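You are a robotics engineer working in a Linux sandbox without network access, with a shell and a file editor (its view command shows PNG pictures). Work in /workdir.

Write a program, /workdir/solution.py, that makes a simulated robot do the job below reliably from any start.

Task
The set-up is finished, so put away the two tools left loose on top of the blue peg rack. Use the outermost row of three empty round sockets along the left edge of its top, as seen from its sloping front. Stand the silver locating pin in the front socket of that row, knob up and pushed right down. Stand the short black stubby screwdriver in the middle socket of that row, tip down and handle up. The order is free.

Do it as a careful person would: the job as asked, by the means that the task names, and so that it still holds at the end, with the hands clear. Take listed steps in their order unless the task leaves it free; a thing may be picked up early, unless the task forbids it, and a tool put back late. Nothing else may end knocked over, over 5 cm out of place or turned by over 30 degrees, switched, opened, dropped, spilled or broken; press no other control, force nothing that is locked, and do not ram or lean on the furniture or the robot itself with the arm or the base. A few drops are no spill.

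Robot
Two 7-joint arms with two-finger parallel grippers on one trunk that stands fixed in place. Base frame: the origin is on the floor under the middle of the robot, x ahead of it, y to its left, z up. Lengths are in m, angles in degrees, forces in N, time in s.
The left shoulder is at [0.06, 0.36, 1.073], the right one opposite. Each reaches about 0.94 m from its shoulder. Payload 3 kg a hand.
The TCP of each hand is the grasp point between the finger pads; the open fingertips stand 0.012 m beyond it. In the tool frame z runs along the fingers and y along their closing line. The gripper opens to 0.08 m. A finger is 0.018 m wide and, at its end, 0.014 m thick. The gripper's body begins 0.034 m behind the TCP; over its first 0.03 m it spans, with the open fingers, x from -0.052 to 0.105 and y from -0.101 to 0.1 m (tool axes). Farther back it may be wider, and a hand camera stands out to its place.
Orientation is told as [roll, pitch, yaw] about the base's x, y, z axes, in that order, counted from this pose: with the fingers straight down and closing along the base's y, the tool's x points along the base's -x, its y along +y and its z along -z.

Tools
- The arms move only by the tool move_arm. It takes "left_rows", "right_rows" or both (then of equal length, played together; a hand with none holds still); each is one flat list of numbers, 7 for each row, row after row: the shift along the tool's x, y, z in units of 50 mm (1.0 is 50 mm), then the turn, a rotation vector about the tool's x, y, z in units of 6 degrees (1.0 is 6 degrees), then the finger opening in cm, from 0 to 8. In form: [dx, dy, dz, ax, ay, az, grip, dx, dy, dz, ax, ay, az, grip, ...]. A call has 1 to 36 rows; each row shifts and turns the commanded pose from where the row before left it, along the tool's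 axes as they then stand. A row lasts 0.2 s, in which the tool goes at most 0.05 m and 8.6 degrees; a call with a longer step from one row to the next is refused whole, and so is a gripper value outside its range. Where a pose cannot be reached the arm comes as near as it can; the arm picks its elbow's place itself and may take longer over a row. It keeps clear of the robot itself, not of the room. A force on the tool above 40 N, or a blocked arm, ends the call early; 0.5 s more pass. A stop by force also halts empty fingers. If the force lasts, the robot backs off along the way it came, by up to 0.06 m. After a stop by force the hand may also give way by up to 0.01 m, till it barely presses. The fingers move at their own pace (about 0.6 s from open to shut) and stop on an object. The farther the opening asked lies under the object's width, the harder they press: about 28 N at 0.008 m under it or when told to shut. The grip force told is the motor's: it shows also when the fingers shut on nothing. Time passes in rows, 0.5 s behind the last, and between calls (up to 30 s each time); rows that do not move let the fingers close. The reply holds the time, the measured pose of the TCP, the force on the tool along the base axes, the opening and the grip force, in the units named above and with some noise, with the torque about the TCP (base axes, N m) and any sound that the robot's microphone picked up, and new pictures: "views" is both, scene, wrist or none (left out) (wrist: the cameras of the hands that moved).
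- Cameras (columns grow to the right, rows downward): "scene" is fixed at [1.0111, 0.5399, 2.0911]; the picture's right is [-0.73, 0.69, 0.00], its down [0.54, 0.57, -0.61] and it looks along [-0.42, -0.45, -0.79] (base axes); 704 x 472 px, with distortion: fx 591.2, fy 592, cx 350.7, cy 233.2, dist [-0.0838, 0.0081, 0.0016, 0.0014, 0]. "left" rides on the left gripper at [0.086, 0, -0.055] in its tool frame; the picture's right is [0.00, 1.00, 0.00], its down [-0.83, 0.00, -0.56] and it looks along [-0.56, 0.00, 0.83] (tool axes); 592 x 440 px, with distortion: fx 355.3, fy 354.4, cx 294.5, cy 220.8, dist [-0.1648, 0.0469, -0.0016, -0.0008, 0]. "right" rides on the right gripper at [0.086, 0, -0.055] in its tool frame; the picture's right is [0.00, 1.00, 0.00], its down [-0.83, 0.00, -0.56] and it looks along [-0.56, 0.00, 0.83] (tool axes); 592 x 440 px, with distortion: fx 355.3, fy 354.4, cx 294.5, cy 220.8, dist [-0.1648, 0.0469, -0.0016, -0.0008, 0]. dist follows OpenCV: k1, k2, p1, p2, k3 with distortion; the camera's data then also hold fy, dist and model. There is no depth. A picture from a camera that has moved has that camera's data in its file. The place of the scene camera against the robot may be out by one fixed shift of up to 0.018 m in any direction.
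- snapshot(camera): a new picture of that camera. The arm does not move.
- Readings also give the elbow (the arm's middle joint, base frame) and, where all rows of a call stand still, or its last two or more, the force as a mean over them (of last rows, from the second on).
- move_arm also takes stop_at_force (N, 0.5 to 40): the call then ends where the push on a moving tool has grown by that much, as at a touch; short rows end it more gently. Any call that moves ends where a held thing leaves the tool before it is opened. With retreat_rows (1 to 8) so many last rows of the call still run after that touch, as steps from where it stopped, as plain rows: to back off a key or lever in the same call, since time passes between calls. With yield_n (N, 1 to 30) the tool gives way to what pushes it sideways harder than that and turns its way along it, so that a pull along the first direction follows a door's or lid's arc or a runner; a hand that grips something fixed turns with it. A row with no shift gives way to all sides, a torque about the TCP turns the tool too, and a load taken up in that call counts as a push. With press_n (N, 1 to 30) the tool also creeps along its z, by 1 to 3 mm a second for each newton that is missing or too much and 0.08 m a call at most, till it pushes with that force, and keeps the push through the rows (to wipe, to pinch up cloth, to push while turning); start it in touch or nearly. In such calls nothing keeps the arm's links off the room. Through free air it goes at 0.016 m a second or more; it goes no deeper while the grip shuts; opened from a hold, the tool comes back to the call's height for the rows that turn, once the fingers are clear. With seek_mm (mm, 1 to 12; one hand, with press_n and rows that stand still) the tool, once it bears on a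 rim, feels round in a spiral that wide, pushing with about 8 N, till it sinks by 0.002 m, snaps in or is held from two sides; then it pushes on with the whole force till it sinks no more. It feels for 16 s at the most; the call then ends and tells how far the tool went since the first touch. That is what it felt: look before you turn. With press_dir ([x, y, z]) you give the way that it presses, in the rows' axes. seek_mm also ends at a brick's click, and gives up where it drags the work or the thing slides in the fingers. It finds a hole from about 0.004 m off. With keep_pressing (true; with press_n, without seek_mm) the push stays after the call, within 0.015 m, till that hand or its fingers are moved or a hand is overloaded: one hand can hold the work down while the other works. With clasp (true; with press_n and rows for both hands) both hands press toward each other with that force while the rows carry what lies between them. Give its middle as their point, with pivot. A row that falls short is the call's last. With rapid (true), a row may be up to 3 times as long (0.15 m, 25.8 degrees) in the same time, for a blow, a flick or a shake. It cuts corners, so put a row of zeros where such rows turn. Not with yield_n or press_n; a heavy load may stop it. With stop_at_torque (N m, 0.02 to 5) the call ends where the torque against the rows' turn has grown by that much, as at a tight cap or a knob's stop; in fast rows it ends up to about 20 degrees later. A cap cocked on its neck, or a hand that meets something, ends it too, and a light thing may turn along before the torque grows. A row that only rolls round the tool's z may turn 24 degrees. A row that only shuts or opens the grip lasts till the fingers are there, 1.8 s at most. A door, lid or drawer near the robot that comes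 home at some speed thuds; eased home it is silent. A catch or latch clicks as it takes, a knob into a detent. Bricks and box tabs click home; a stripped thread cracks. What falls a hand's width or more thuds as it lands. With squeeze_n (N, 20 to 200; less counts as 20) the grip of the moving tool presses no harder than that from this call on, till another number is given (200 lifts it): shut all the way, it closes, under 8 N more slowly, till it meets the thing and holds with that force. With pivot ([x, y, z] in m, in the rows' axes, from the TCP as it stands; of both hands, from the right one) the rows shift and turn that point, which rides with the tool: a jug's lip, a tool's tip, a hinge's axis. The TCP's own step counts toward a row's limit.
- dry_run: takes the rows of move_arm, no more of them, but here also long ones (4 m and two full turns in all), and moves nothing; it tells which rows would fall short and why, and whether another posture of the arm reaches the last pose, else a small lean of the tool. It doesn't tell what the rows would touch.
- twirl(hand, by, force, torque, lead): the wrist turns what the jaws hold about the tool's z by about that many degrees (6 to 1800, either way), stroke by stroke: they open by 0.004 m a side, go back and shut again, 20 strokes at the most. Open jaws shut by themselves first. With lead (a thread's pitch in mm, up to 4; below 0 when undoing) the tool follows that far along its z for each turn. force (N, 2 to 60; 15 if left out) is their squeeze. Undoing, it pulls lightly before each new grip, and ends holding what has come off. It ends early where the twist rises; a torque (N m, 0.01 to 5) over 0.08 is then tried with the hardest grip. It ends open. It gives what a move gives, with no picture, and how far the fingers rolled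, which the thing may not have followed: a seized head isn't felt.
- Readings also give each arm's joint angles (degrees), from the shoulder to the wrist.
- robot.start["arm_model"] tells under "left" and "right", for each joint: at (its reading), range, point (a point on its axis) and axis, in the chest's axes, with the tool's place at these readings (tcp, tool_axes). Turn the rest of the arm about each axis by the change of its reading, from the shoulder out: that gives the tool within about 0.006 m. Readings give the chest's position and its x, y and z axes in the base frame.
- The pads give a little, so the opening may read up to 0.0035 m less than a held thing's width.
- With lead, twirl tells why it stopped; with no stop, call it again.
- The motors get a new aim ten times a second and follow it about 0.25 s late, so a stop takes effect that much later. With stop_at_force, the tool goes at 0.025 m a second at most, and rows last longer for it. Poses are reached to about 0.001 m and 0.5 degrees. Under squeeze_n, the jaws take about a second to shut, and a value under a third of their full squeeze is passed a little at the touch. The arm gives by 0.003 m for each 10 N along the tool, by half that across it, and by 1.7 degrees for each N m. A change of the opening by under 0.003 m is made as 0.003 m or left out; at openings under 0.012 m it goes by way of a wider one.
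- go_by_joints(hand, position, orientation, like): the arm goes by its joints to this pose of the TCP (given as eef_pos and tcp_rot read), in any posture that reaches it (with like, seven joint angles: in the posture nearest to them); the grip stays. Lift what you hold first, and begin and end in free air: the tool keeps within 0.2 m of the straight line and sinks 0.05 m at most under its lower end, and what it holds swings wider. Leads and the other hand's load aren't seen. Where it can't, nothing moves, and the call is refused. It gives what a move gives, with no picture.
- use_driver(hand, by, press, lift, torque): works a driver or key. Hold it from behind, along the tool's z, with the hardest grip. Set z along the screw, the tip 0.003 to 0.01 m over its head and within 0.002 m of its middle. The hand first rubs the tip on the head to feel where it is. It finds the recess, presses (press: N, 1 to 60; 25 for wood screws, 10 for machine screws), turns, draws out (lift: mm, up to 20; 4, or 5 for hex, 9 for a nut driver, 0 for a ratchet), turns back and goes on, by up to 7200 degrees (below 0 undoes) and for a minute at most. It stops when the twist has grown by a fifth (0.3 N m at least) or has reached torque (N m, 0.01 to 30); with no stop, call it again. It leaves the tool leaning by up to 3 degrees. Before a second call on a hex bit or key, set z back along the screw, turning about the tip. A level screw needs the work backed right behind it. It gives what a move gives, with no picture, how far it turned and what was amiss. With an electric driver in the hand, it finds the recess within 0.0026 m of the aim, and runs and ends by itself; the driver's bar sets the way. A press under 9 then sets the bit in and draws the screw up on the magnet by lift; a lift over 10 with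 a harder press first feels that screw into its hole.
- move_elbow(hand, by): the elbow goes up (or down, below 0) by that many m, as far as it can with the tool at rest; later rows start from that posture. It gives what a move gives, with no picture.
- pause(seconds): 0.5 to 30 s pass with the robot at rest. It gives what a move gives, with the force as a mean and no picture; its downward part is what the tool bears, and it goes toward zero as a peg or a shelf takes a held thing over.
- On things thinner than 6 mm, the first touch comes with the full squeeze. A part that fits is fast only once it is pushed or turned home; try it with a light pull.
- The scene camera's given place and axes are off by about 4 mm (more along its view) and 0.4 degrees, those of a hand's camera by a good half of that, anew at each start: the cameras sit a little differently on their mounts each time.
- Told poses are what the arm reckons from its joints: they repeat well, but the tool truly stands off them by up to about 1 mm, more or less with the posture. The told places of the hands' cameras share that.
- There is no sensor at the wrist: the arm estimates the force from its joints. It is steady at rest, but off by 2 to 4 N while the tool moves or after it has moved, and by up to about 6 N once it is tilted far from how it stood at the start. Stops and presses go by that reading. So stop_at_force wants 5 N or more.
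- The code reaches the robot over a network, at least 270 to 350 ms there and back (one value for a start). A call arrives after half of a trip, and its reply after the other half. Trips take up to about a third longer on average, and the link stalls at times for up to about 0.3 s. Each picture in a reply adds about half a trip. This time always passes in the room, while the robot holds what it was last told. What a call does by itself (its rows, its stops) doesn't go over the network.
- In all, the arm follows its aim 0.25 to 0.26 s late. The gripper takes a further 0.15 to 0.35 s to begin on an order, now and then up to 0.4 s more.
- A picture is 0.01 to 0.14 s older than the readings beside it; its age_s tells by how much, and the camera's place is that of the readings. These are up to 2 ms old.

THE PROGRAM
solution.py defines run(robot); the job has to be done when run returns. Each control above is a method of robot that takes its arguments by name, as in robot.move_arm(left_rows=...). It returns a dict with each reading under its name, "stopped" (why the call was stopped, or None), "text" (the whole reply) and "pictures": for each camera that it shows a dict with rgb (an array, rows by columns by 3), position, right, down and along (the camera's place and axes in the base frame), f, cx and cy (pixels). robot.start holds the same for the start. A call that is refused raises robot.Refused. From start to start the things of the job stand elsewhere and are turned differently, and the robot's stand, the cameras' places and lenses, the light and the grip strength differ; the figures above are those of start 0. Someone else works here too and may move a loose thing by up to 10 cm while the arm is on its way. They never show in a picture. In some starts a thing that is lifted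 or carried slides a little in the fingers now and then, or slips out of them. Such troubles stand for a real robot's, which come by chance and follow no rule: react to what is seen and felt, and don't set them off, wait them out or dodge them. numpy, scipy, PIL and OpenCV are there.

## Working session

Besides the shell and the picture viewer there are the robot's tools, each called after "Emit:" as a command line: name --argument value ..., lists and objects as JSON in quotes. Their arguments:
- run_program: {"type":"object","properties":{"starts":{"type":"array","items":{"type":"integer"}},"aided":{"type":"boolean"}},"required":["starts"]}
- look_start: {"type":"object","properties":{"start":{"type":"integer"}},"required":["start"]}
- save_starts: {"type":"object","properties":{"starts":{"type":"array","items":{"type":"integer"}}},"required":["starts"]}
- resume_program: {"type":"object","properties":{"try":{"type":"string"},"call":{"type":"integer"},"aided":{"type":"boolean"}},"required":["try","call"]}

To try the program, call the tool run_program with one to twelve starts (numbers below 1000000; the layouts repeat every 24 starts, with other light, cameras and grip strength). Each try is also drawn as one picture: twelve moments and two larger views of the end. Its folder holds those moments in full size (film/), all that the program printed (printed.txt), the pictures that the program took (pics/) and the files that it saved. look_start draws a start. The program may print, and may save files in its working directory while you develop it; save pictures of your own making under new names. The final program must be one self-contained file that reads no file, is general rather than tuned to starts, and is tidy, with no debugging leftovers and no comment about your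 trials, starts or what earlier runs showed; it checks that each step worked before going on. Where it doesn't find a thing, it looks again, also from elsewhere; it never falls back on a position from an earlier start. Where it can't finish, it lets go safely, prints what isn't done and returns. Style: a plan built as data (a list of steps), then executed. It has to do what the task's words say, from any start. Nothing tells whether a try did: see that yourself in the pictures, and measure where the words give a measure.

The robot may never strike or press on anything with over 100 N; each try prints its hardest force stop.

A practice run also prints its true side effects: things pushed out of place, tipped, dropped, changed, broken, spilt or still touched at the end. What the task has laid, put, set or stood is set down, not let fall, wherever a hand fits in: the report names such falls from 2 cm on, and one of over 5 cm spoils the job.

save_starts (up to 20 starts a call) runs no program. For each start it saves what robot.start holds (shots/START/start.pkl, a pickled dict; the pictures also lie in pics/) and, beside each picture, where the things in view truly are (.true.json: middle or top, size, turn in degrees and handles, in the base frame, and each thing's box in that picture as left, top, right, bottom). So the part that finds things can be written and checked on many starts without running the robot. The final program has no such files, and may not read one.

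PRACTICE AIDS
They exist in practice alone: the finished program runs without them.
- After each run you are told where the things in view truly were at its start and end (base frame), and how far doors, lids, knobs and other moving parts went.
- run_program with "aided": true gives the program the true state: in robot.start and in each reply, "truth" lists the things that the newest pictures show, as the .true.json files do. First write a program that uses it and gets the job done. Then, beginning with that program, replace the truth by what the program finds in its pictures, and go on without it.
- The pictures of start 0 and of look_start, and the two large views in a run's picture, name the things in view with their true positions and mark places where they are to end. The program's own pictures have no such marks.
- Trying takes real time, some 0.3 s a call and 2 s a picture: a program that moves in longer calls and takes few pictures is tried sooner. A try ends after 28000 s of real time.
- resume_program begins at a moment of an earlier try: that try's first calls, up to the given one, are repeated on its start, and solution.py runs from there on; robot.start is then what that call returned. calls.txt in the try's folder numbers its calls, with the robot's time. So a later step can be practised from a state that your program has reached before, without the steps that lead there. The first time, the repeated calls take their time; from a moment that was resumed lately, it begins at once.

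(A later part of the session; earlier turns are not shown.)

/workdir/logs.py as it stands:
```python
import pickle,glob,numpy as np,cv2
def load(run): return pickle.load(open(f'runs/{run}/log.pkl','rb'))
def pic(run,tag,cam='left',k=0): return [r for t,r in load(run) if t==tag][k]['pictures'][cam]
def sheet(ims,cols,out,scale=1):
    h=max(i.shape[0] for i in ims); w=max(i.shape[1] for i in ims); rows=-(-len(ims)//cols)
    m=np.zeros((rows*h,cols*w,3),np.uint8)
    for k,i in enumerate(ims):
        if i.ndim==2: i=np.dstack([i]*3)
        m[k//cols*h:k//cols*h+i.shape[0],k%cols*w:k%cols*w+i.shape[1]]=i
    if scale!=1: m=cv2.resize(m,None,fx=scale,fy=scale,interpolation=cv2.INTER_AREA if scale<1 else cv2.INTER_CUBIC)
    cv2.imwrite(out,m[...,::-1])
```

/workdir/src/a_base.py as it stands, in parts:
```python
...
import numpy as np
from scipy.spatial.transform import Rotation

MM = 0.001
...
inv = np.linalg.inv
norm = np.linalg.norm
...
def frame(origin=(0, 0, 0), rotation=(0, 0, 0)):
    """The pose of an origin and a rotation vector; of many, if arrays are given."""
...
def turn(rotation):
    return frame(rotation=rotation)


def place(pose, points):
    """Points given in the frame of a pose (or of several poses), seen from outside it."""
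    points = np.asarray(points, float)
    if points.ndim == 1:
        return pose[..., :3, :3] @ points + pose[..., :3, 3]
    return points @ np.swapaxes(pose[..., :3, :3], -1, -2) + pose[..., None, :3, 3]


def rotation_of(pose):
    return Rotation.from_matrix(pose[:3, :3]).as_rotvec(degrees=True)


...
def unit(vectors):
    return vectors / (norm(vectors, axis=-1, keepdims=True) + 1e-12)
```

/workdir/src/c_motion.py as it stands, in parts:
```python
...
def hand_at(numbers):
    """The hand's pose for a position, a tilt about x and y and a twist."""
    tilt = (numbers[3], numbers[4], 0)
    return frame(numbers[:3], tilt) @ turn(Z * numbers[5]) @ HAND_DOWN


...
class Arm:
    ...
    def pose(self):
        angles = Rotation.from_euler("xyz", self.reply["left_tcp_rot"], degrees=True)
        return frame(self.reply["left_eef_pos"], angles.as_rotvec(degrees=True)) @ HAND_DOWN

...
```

View /workdir/m.png

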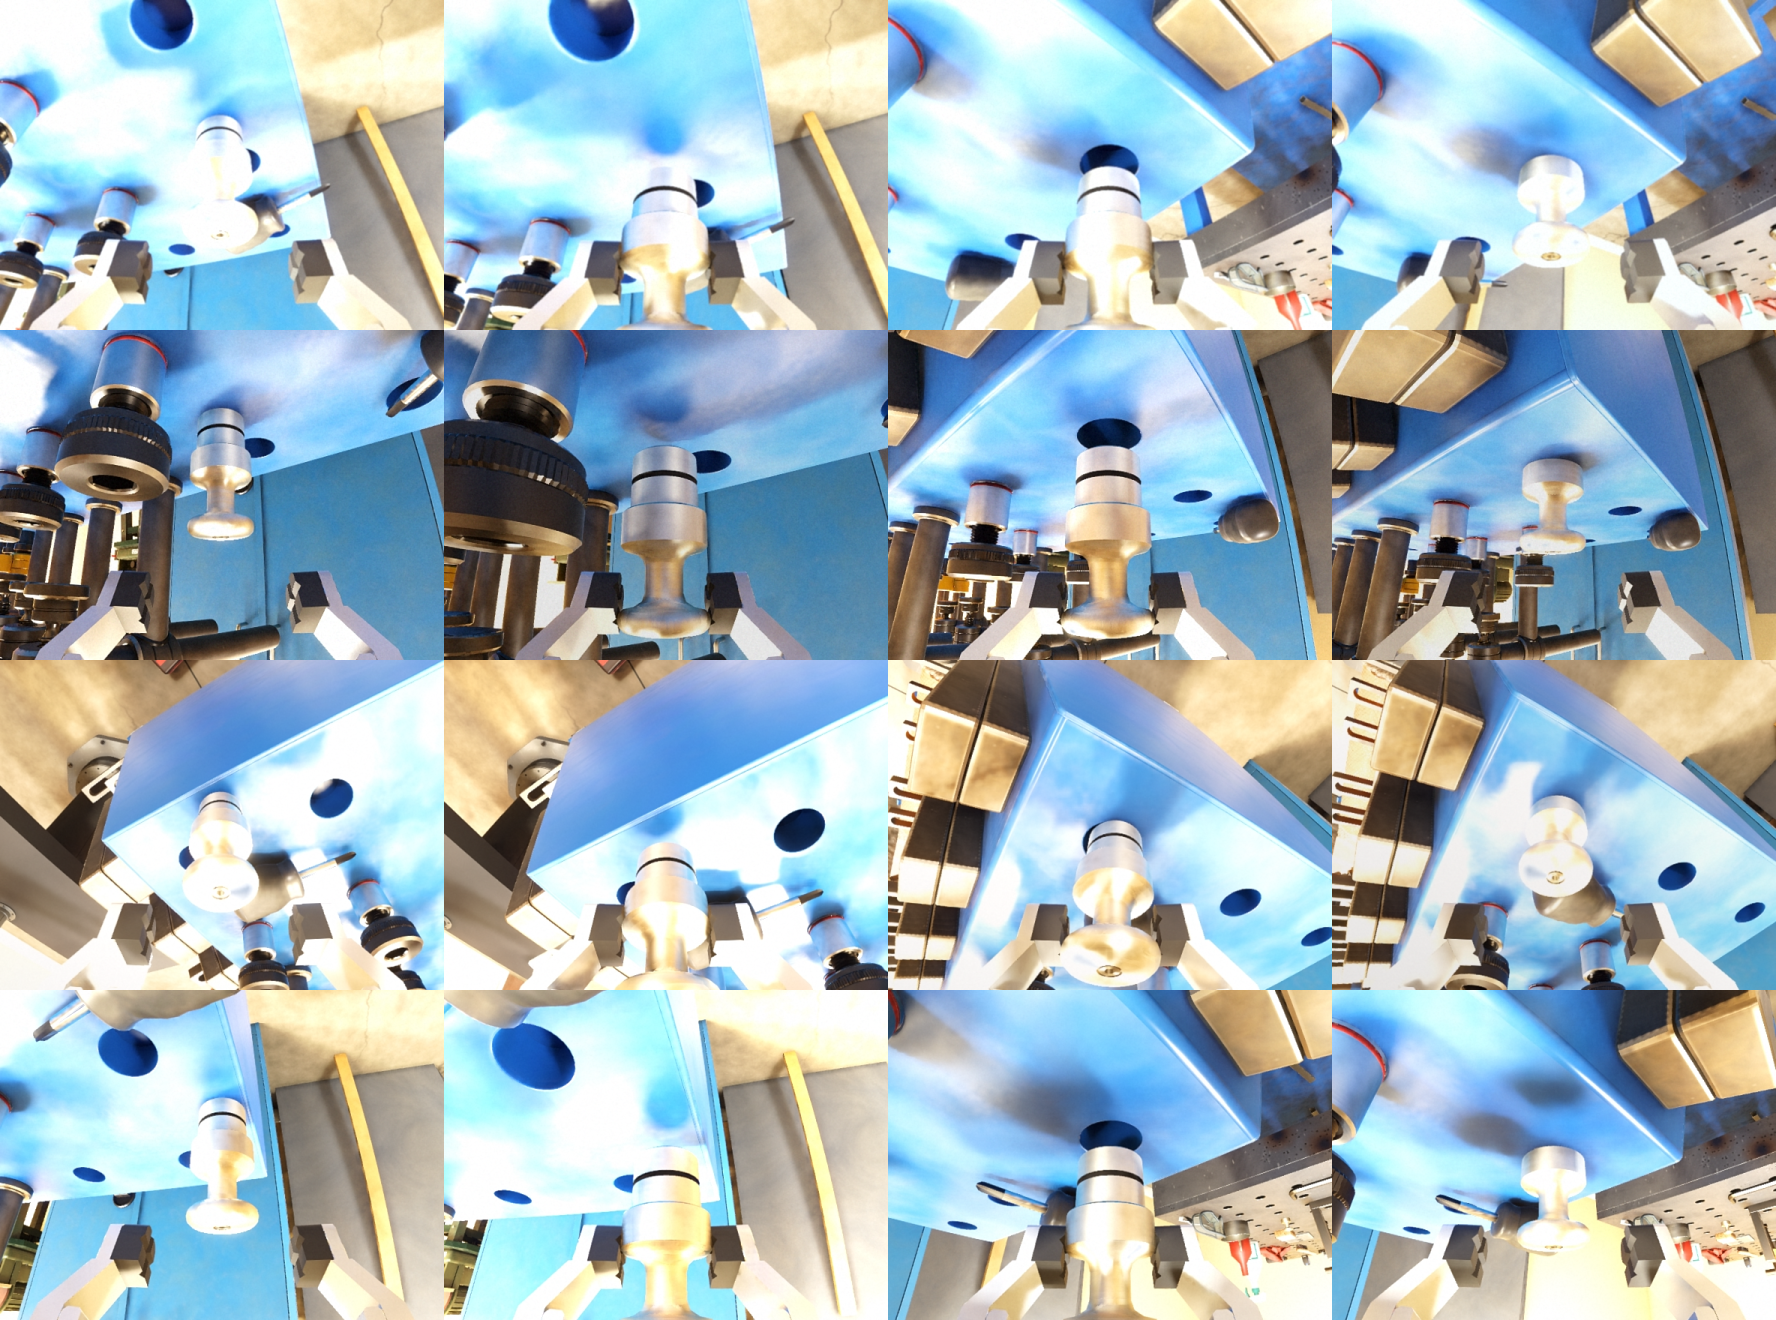

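```bash
cd /workdir && python3 - <<'E'
from logs import *
ims=[]
for s in ('024_start0','026_start38','026_start28'):
    L=dict(load(s)); ims+=[L[t]['pictures']['left']['rgb'] for t in ('relay_held','sd_pre','sd_held','sd_over','sd_down','sd_39','sd_50','sd_away')]
sheet(ims[8:]+ims[:4],4,'m.png',0.75)
E
```

```text
(no output)
```

View /workdir/m.png

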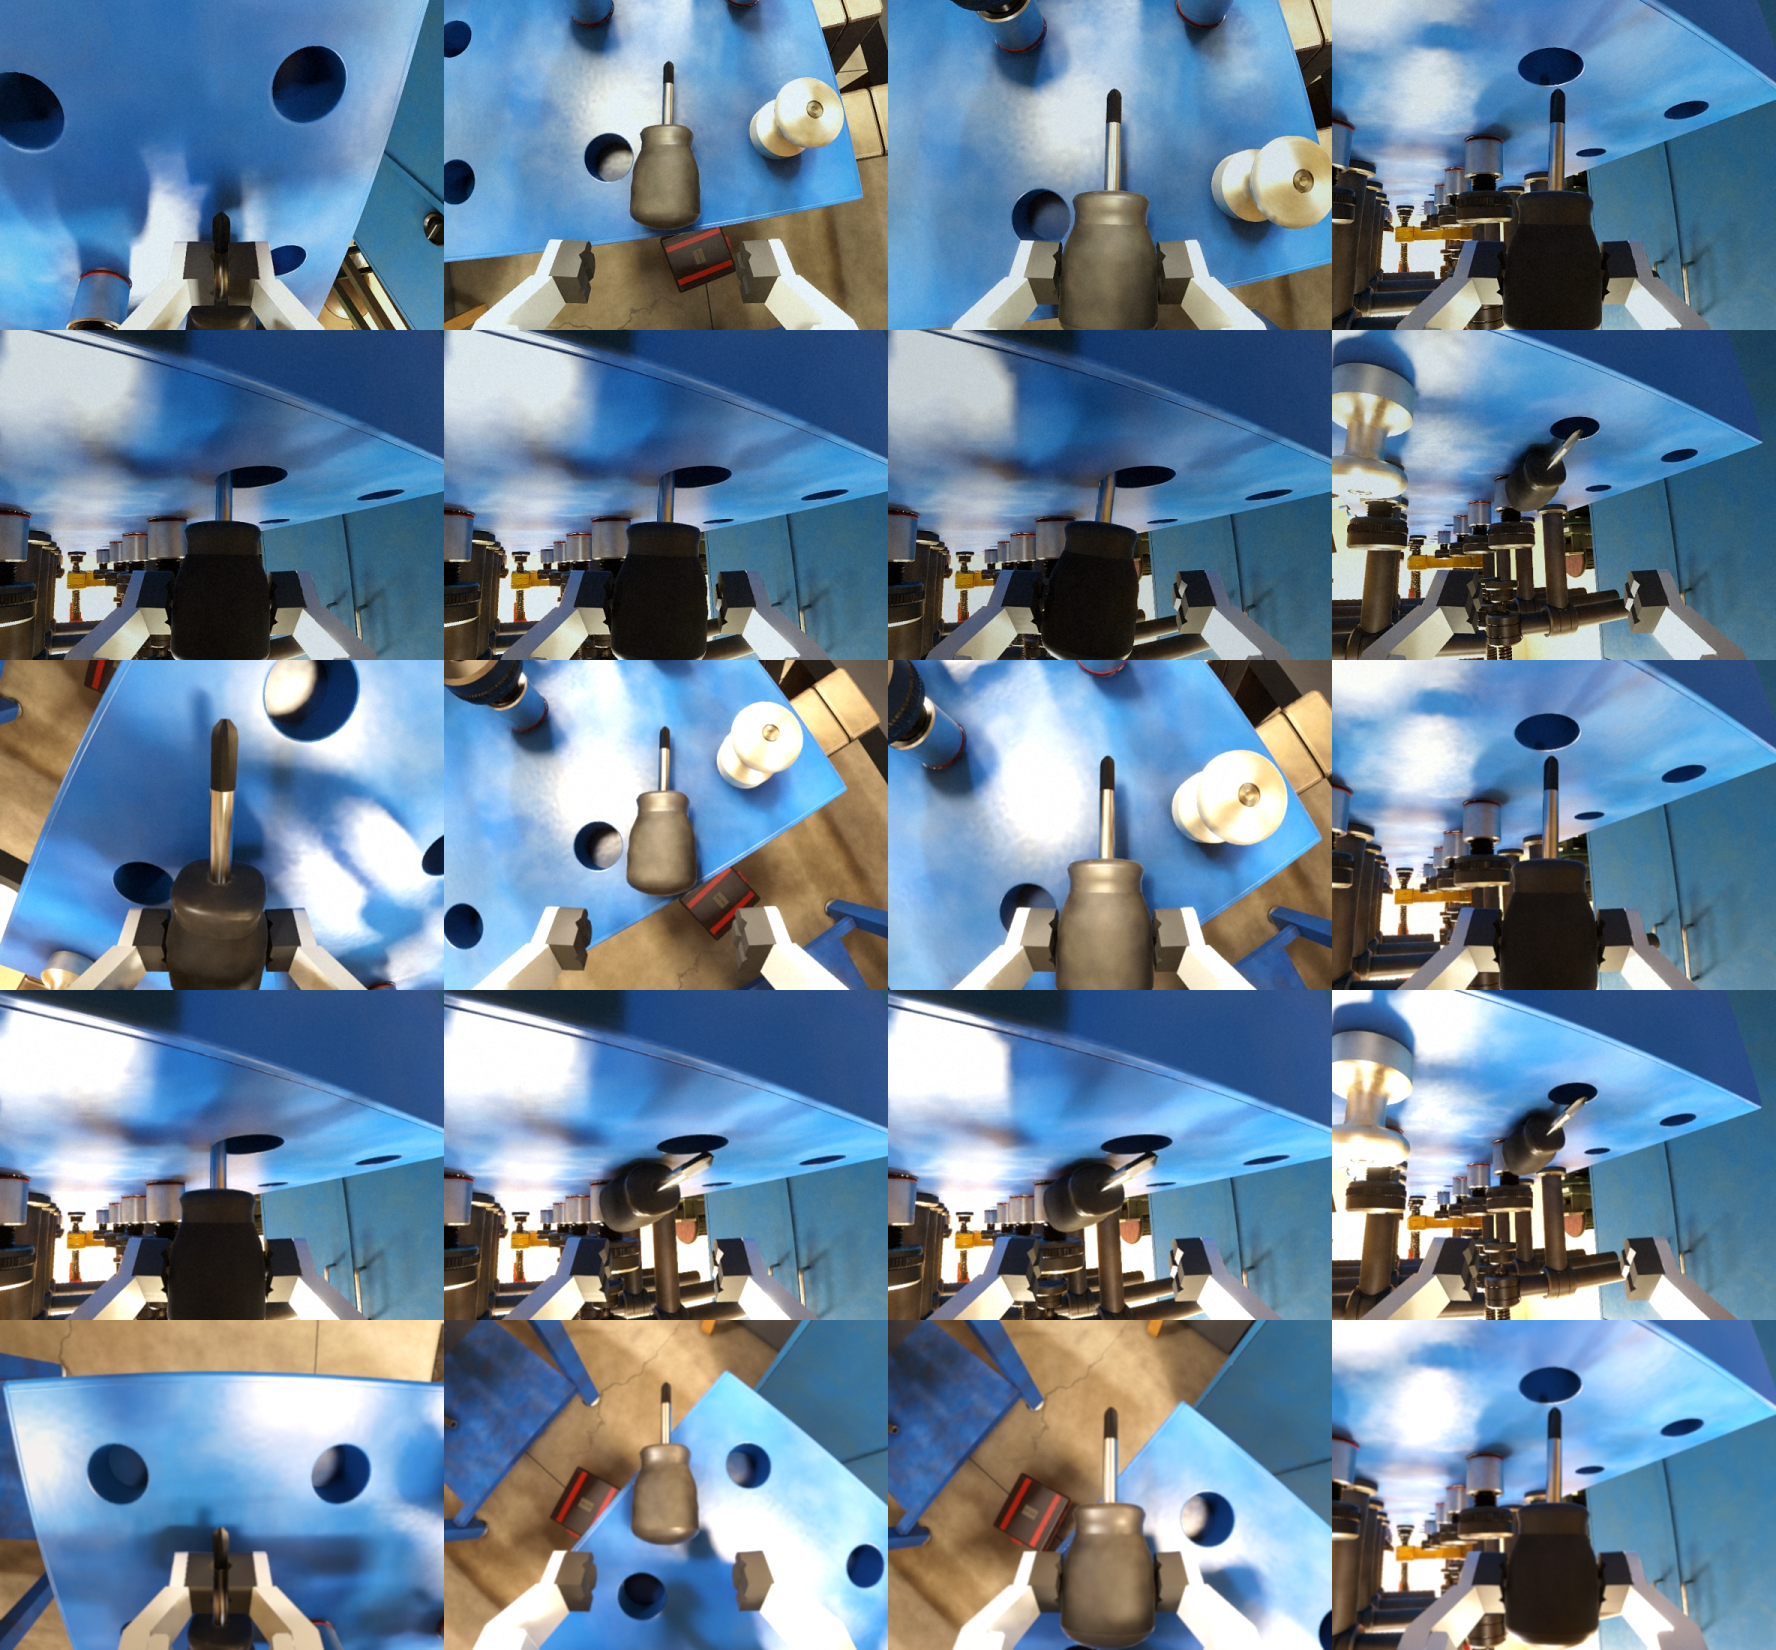

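```bash
cd /workdir && cat > src/f_vision.py <<'E'


# ------------------------------------------------------------------ vision
# Things are found by their edges. An edge point has a direction across it, toward the side
# that is stronger in one of two tones: dark (sockets, screwdriver, rubber) or bare metal.

Edges = namedtuple("Edges", "points inward tone")
DARK, METAL = 0, 1
TONES = np.array([(0, -0.5, -0.5), (1.5, 0, -1)], np.float32)       # from red, green, blue


def joined(parts):
    return Edges(*map(np.concatenate, zip(*parts)))


def chosen(edges, which):
    return Edges(*(field[which] for field in edges))


def moved(pose, edges):
    return Edges(place(pose, edges.points), edges.inward @ pose[:3, :3].T, edges.tone)


def ring_edges(centre, radius, eye, dark_side, count=36):
    """The edge of a level circle; dark_side(outward) points from it toward its dark side."""
    angles = 2 * np.pi * np.arange(count)[:, None] / count
    outward = np.cos(angles) * X + np.sin(angles) * Y
    points = centre + radius * outward
    across = unit(np.cross(np.cross(Z, outward), points - eye))
    across *= np.sign((across * dark_side(outward)).sum(1, keepdims=True))
    return Edges(points, across, np.full(count, DARK)), outward


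class Discs:
    """Dark level discs, such as the mouths of sockets."""

    def __init__(self, discs):
        self.discs = discs

    def edges(self, eye):
        return joined(ring_edges(centre, radius, eye, np.negative)[0]
                      for centre, radius in self.discs)


class Turned:
    """The look of a turned part. Sizes are in millimetres.

    profile: (along, radius); borders: (along, side) where a black band lies to that side;
    section: thickness over width and the squareness of all that is thicker than a shaft.
    """

    def __init__(self, profile, tone, borders, section=(1, 2)):
        self.profile, self.tone, self.borders = np.array(profile) * MM, tone, borders
        self.section = section
        angles = np.linspace(0, 2 * np.pi, 49)
        outward = np.c_[np.cos(angles), np.sin(angles), 0 * angles]
        points, normals = [], []
        for a, b in zip(self.profile, self.profile[1:]):
            along, radius = np.linspace(a, b, int(norm(b - a) / (2.5 * MM)) + 2).T[..., None]
            radius = np.maximum(radius, 1e-5) * self.bulge(outward, max(a[1], b[1]))
            strip = radius[..., None] * outward + along[..., None] * Z
            around = np.roll(strip[:, :-1], -1, 1) - np.roll(strip[:, :-1], 1, 1)
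            around = np.concatenate([around, around[:, :1]], 1)
            points.append(strip)
            normals.append(unit(np.cross(around, strip[-1] - strip[0])))
        self.points, self.normals = np.concatenate(points), np.concatenate(normals)

    def bulge(self, points, radius):
        """By how much the section stands out over a circle, in the direction of points."""
        flat, power = self.section
        x, y = np.moveaxis(abs(unit(points[..., :2])), -1, 0)
        return np.where(radius > 4 * MM, ((x / flat) ** power + y ** power + 1e-9) ** (-1 / power), 1)

    def covers(self, points, eye):
        """Whether the part itself hides these points of its surface."""
        probes = points[:, None] + unit(eye - points)[:, None] * np.arange(3, 70, 4)[:, None] * MM
        radius = np.interp(probes[..., 2], *self.profile.T, left=0, right=0)
        depth = radius * self.bulge(probes, radius) - norm(probes[..., :2], axis=-1)
        return (depth > 0.1 * MM).any(1)

    def edges(self, eye):
        """The outline, where the surface turns away from the eye, and the borders of bands."""
        facing = (self.normals * unit(eye - self.points)).sum(-1)
        parts = []
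        for axis in (0, 1):
            a, b = [tuple([slice(None)] * axis + [cut]) for cut in (slice(-1), slice(1, None))]
            turns = facing[a] * facing[b] < 0
            share = (facing[a][turns] / (facing[a] - facing[b])[turns])[:, None]
            points, normals = (field[a][turns] * (1 - share) + field[b][turns] * share
                               for field in (self.points, self.normals))
            parts.append(Edges(points, -unit(normals), np.full(len(points), self.tone)))
        outline = joined(parts)
        cells = np.round(np.c_[outline.points / (2.5 * MM), outline.inward * 0.7])
        parts = [chosen(outline, np.unique(cells, axis=0, return_index=True)[1])]
        for along, side in self.borders:
            radius = np.interp(along * MM, *self.profile.T)
            ring, outward = ring_edges(Z * along * MM, radius, eye, lambda _: Z * side,
                                       max(16, int(radius / MM * 4)))
            parts.append(chosen(ring, (outward * unit(eye - ring.points)).sum(1) > 0.2))
        edges = joined(parts)
        return chosen(edges, ~self.covers(edges.points, eye))


class View:
    """One picture, with the pose of its camera."""

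    def __init__(self, picture):
        axes = np.array([picture["right"], picture["down"], picture["along"]]).T
        self.told = frame(picture["position"], Rotation.from_matrix(axes).as_rotvec(degrees=True))
        self.camera = self.told
        self.focal = np.array([picture["f"], picture["fy"]])
        self.centre = np.array([picture["cx"], picture["cy"]])
        self.lens = picture["dist"]
        self.tones = cv2.GaussianBlur(np.float32(picture["rgb"]) @ TONES.T, (0, 0), 0.7)
        self.nearest = np.full(self.tones.shape[:2], np.inf, np.float32)

    @property
    def eye(self):
        return self.camera[:3, 3]

    def project(self, points):
        """Column, row and depth of points."""
        x, y, depth = np.moveaxis((points - self.eye) @ self.camera[:3, :3], -1, 0)
        x, y = (np.clip(side / np.maximum(depth, MM), -1.5, 1.5) for side in (x, y))
        k1, k2, p1, p2, k3 = self.lens
        square, mixed = x * x + y * y, 2 * x * y
        gain = 1 + square * (k1 + square * (k2 + square * k3))
        return (self.focal[0] * (x * gain + p1 * mixed + p2 * (square + 2 * x * x)) + self.centre[0],
                self.focal[1] * (y * gain + p2 * mixed + p1 * (square + 2 * y * y)) + self.centre[1],
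                depth)

    def pixel_size(self, points):
        return ((points - self.eye) @ self.camera[:3, 2] / self.focal[0])[..., None]

    def screen(self, bodies):
        """Note which convex bodies, each given by points, stand in the view."""
        self.nearest[:] = np.inf
        shapes = [self.project(body) for body in bodies]
        for u, v, depth in sorted(shapes, key=lambda shape: -shape[2].mean()):
            if depth.min() > 0.01:
                hull = cv2.convexHull(np.int32(np.c_[u, v].round()))
                cv2.fillConvexPoly(self.nearest, hull, float(depth.mean()))

    def cell(self, u, v):
        rows, columns = self.nearest.shape
        return np.clip(v + 0.5, 0, rows - 1).astype(int), np.clip(u + 0.5, 0, columns - 1).astype(int)

    def shows(self, points):
        u, v, depth = self.project(points)
        rows, columns = self.nearest.shape
        return ((u > 4) & (u < columns - 5) & (v > 4) & (v < rows - 5) & (depth > 0.02)
                & (depth < self.nearest[self.cell(u, v)]))

    def edges_of(self, look, pose):
        return moved(pose, look.edges(place(inv(pose), self.eye)))

    def contrast(self, edges, shifts, span):
        """How well edges match the picture, from 0 to 1, at each of many shifts."""
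        points = edges.points + shifts[:, None]
        step = edges.inward * self.pixel_size(edges.points) * span
        inner, outer = (self.tones[(*self.cell(*self.project(points + side * step)[:2]), edges.tone)]
                        for side in (1, -1))
        rise = inner - outer
        return (np.maximum(rise / (abs(rise) + 25), -0.3) * self.shows(points)).mean(1)

    def crossings(self, edges, reach):
        """The three strongest steps of tone across each edge: offsets in pixels, strengths."""
        offsets = np.arange(-reach - 1, reach + 1.1, 0.5)
        step = edges.inward * self.pixel_size(edges.points)
        u, v, _ = self.project(edges.points[:, None] + offsets[:, None] * step[:, None])
        tone = map_coordinates(self.tones, [v, u, edges.tone[:, None] + 0 * u], order=1, mode="nearest")
        slope = (tone[:, 3:] - tone[:, :-3]) / 1.5
        before, peak, after = slope[:, :-2], slope[:, 1:-1], slope[:, 2:]
        strength = np.where((peak > before) & (peak >= after) & (peak > 2), peak, 0)
        place_of = offsets[1:-4] + 0.75 + 0.25 * (before - after) / np.minimum(before - 2 * peak + after, -1e-3)
        best = np.argsort(-strength, axis=1)[:, :3]
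        return np.take_along_axis(place_of, best, 1), np.take_along_axis(strength, best, 1)


def search(look, seeds, shifts, views, count, span=2.5):
    """The best matching poses among seeds, each tried at many shifts."""
    found = []
    for seed in seeds:
        outlines = [view.edges_of(look, seed) for view in views]
        scores = sum(view.contrast(chosen(edges, slice(None, None, 1 + len(edges.tone) // 60)), shifts, span)
                     for view, edges in zip(views, outlines))
        found.append((scores.max() / len(views), frame(shifts[scores.argmax()]) @ seed))
    return sorted(found, key=lambda each: -each[0])[:count]


Fit = namedtuple("Fit", "pose mount spread support seen")


def changed(pose, change):
    """A pose shifted (millimetres) and turned (degrees) along its own axes."""
    return pose @ frame(change[:3] * MM, change[3:6])


def fit(look, pose, views, spread, mount, reach=7):
    """Draw a pose, and the camera on its mount, to the edges in the pictures.

    spread is the covariance of twelve changes, of the pose and of the mount. Each edge may
    also be blurred to its dark side, by one common amount.
    """
    stiffness = block_diag(inv(spread), 1 / 0.5 ** 2)
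    change = np.zeros(13)
    for scatters in ((reach / 2, reach / 3, 1.5), (2, 1.5, 1), (1, 0.7, 0.7)):
        now, parts = changed(pose, change), []
        for view in views:
            view.camera = view.told @ changed(mount, change[6:])
            edges = view.edges_of(look, now)
            edges = chosen(edges, view.shows(edges.points))
            levers = [np.c_[own.inward * MM, np.radians(np.cross(own.points, own.inward))]
                      for own in (moved(inv(now), edges), moved(inv(view.camera), edges))]
            rates = np.c_[levers[0], -levers[1]] / view.pixel_size(edges.points)
            parts.append((np.c_[rates, edges.tone == DARK], *view.crossings(edges, reach)))
        rates, offsets, strengths = map(np.concatenate, zip(*parts))
        offsets += (rates[:, :12] @ change[:12])[:, None]
        for scatter in np.repeat(scatters, 3):
            misses = offsets - (rates @ change)[:, None]
            likely = strengths / (strengths + 12) * np.exp(-0.5 * (misses / scatter) ** 2)
            weights = likely / (likely.sum(1, keepdims=True) + 0.25) / (2 * scatter) ** 2
            information = stiffness + rates.T * weights.sum(1) @ rates
            change = np.linalg.solve(information, rates.T @ (weights * offsets).sum(1))
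    return Fit(changed(pose, change), changed(mount, change[6:]), inv(information)[:12, :12],
               likely.max(1).sum(), len(likely))
E
python3 - <<'E'
s=open('/workdir/src/a_base.py').read()
s=s.replace("from scipy.spatial","from scipy.linalg import block_diag\nfrom scipy.ndimage import map_coordinates\nfrom scipy.spatial")
open('/workdir/src/a_base.py','w').write(s)
E
cat > mklib.sh <<'E'
cat src/a_base.py src/b_cell.py src/c_motion.py src/d_space.py src/e_grips.py src/f_vision.py > lib.py
E
sh mklib.sh
cat >> logs.py <<'E'
import lib as S
def truth_rack(r):
    f=[t for t in r['truth'] if t['name']=='front end socket']; return S.frame([*f[0]['top'][:2],1.05])
def truth_pin(r):
    t=[t for t in r['truth'] if 'locating pin' in t['name']]
    return S.frame(np.array(t[0]['centre'])-S.Z*0.034) if t else None
def truth_sd(r):
    t=[t for t in r['truth'] if 'stubby' in t['name']]
    if not t: return None
    t=t[0]; c=np.array(t['centre']); d=S.unit(c-t['handles'][0]); ya=np.radians(t['yaw']); h=np.array([np.cos(ya),np.sin(ya),0]); h*=np.sign(h@d)
    return S.frame(c+0.0475*h-0.0095*S.Z, S.Z*np.degrees(np.arctan2(-h[1],-h[0])))@S.turn(S.Y*82.6)
def hand_of(r):
    return S.frame(r['left_eef_pos'],S.Rotation.from_euler('xyz',r['left_tcp_rot'],degrees=True).as_rotvec(degrees=True))@S.HAND_DOWN
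def overlay(rgb,view,pts,k=3,half=None,col=(255,0,0)):
    u,v,_=view.project(pts); cu,cv=int(u.mean()),int(v.mean()); half=half or int(max(np.ptp(u),np.ptp(v))/2+12)
    M=np.array([[k,0,-k*(cu-half)],[0,k,-k*(cv-half)]],float)
    im=cv2.warpAffine(rgb,M,(2*half*k,2*half*k),flags=cv2.INTER_CUBIC)
    for a,b in zip(u,v): cv2.circle(im,(int(round(k*(a-cu+half))),int(round(k*(b-cv+half)))),1,col,-1)
    return im
RUNS=[f'026_start{s}' for s in (26,5,33,19,38,3,10,28)]+['024_start0']
E
cat > t.py <<'E'
from logs import *
np.set_printoptions(precision=2,suppress=True,linewidth=160)
for R in (14,14.5):
  look=S.Discs([(c,R*S.MM) for c in S.SOCKETS])
  for run in RUNS:
    L=load(run); rack=truth_rack(L[0][1])
    views=[S.View(r['pictures']['left']) for t,r in L if t in('start','survey0','survey1','pin_pre','sd_pre','sd_high')]
    spread=np.diag(np.array([5,5,3,.01,.01,1,2,2,2,.25,.25,.25])**2)
    f=S.fit(look,rack,views,spread,np.eye(4))
    print(run,len(views),(f.pose-rack)[:3,3]*1000,S.rotation_of(f.pose)[2].round(2),f.mount[:3,3]*1000,S.rotation_of(f.mount),np.sqrt(np.diag(f.spread))[[0,1,2,6,7,8]],round(f.support),f.seen)
E
python3 t.py
```

```text
026_start26 4 [ 0.71 -0.27  0.55] -0.01 [ 3.1   0.45 -0.54] [-0.19 -0.05 -0.08] [0.21 0.33 0.9  0.48 0.54 0.74] 263 504
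026_start5 4 [-0.47  0.79  0.32] 0.13 [-0.35  0.87  3.17] [-0.15  0.28  0.05] [0.34 0.29 0.83 0.28 0.49 0.86] 285 564
026_start33 4 [ 0.82 -0.22  0.61] -0.03 [-0.12 -0.22  0.56] [ 0.12  0.15 -0.08] [0.22 0.23 0.45 0.4  0.54 0.52] 315 500
026_start19 4 [ 0.57 -0.06  1.47] -0.13 [-0.67 -0.04  0.84] [ 0.16  0.17 -0.06] [0.18 0.29 0.89 0.41 0.51 0.74] 310 504
026_start38 6 [-0.32  0.67  0.26] -0.12 [0.4  0.38 2.78] [-0.27 -0.11  0.02] [0.08 0.15 0.17 0.17 0.18 0.16] 504 795
026_start3 4 [-0.1   0.61  0.89] 0.06 [-0.57  2.57  1.79] [ 0.05  0.01 -0.1 ] [0.27 0.22 0.62 0.29 0.47 0.58] 335 540
026_start10 4 [-0.27  0.07  1.51] 0.06 [1.28 1.92 2.64] [ 0.22 -0.05 -0.08] [0.22 0.21 0.65 0.29 0.59 0.61] 344 540
026_start28 6 [ 0.09 -1.15  0.22] -0.14 [ 1.01 -2.    2.97] [0.02 0.15 0.05] [0.09 0.14 0.19 0.17 0.18 0.19] 464 713
024_start0 5 [ 0.59 -0.48  0.14] 0.09 [ 0.14  2.38 -1.91] [-0.09  0.22  0.02] [0.12 0.23 0.16 0.28 0.28 0.18] 405 601
026_start26 4 [ 0.74 -0.38  0.4 ] 0.01 [ 2.9   0.49 -0.78] [-0.17 -0.02 -0.1 ] [0.21 0.34 0.91 0.48 0.55 0.74] 263 504
026_start5 4 [-0.52  0.73  0.35] 0.15 [-0.17  1.32  3.05] [-0.05  0.24  0.01] [0.34 0.29 0.83 0.29 0.49 0.87] 282 564
026_start33 4 [ 0.82 -0.21  0.6 ] -0.03 [-0.17 -0.24  0.58] [ 0.12  0.16 -0.07] [0.22 0.23 0.44 0.4  0.54 0.51] 312 499
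026_start19 4 [ 0.57 -0.19  1.19] -0.09 [-0.81 -0.    0.81] [ 0.2   0.18 -0.09] [0.18 0.29 0.89 0.41 0.51 0.74] 308 504
026_start38 6 [-0.32  0.67  0.27] -0.12 [0.37 0.47 2.74] [-0.24 -0.1   0.02] [0.08 0.15 0.17 0.17 0.18 0.16] 505 794
026_start3 4 [-0.1   0.56  0.86] 0.06 [-0.54  2.7   1.55] [ 0.08  0.   -0.1 ] [0.27 0.22 0.62 0.29 0.47 0.58] 329 540
026_start10 4 [-0.3   0.04  1.63] 0.06 [1.36 2.12 2.33] [ 0.26 -0.06 -0.08] [0.22 0.21 0.65 0.29 0.59 0.61] 348 540
026_start28 6 [ 0.12 -1.16  0.2 ] -0.13 [ 0.98 -1.96  2.82] [0.04 0.16 0.04] [0.09 0.14 0.19 0.17 0.18 0.19] 473 714
024_start0 5 [ 0.57 -0.42  0.11] 0.07 [-0.06  2.3  -1.93] [-0.12  0.26  0.06] [0.12 0.23 0.16 0.29 0.28 0.18] 396 599
```

```bash
cd /workdir; ls; wc -l src/*
```

```text
build_dev.sh
cam.py
exp.py
exp2.py
f1.txt
f2.txt
fake.py
lg.py
lib.py
logs.py
m.png
m_left0.png
m_left1.png
m_scene0.png
m_scene1.png
mklib.sh
mont.py
pics
runs
shots
solution.py
src
start0
study.py
t.py
tab.py
tab2.py
xlib.py
z.png
   64 src/a_base.py
   31 src/b_cell.py
  126 src/c_motion.py
   93 src/d_space.py
  110 src/dev_collect.py
  106 src/e_grips.py
  226 src/f_vision.py
  756 total
```

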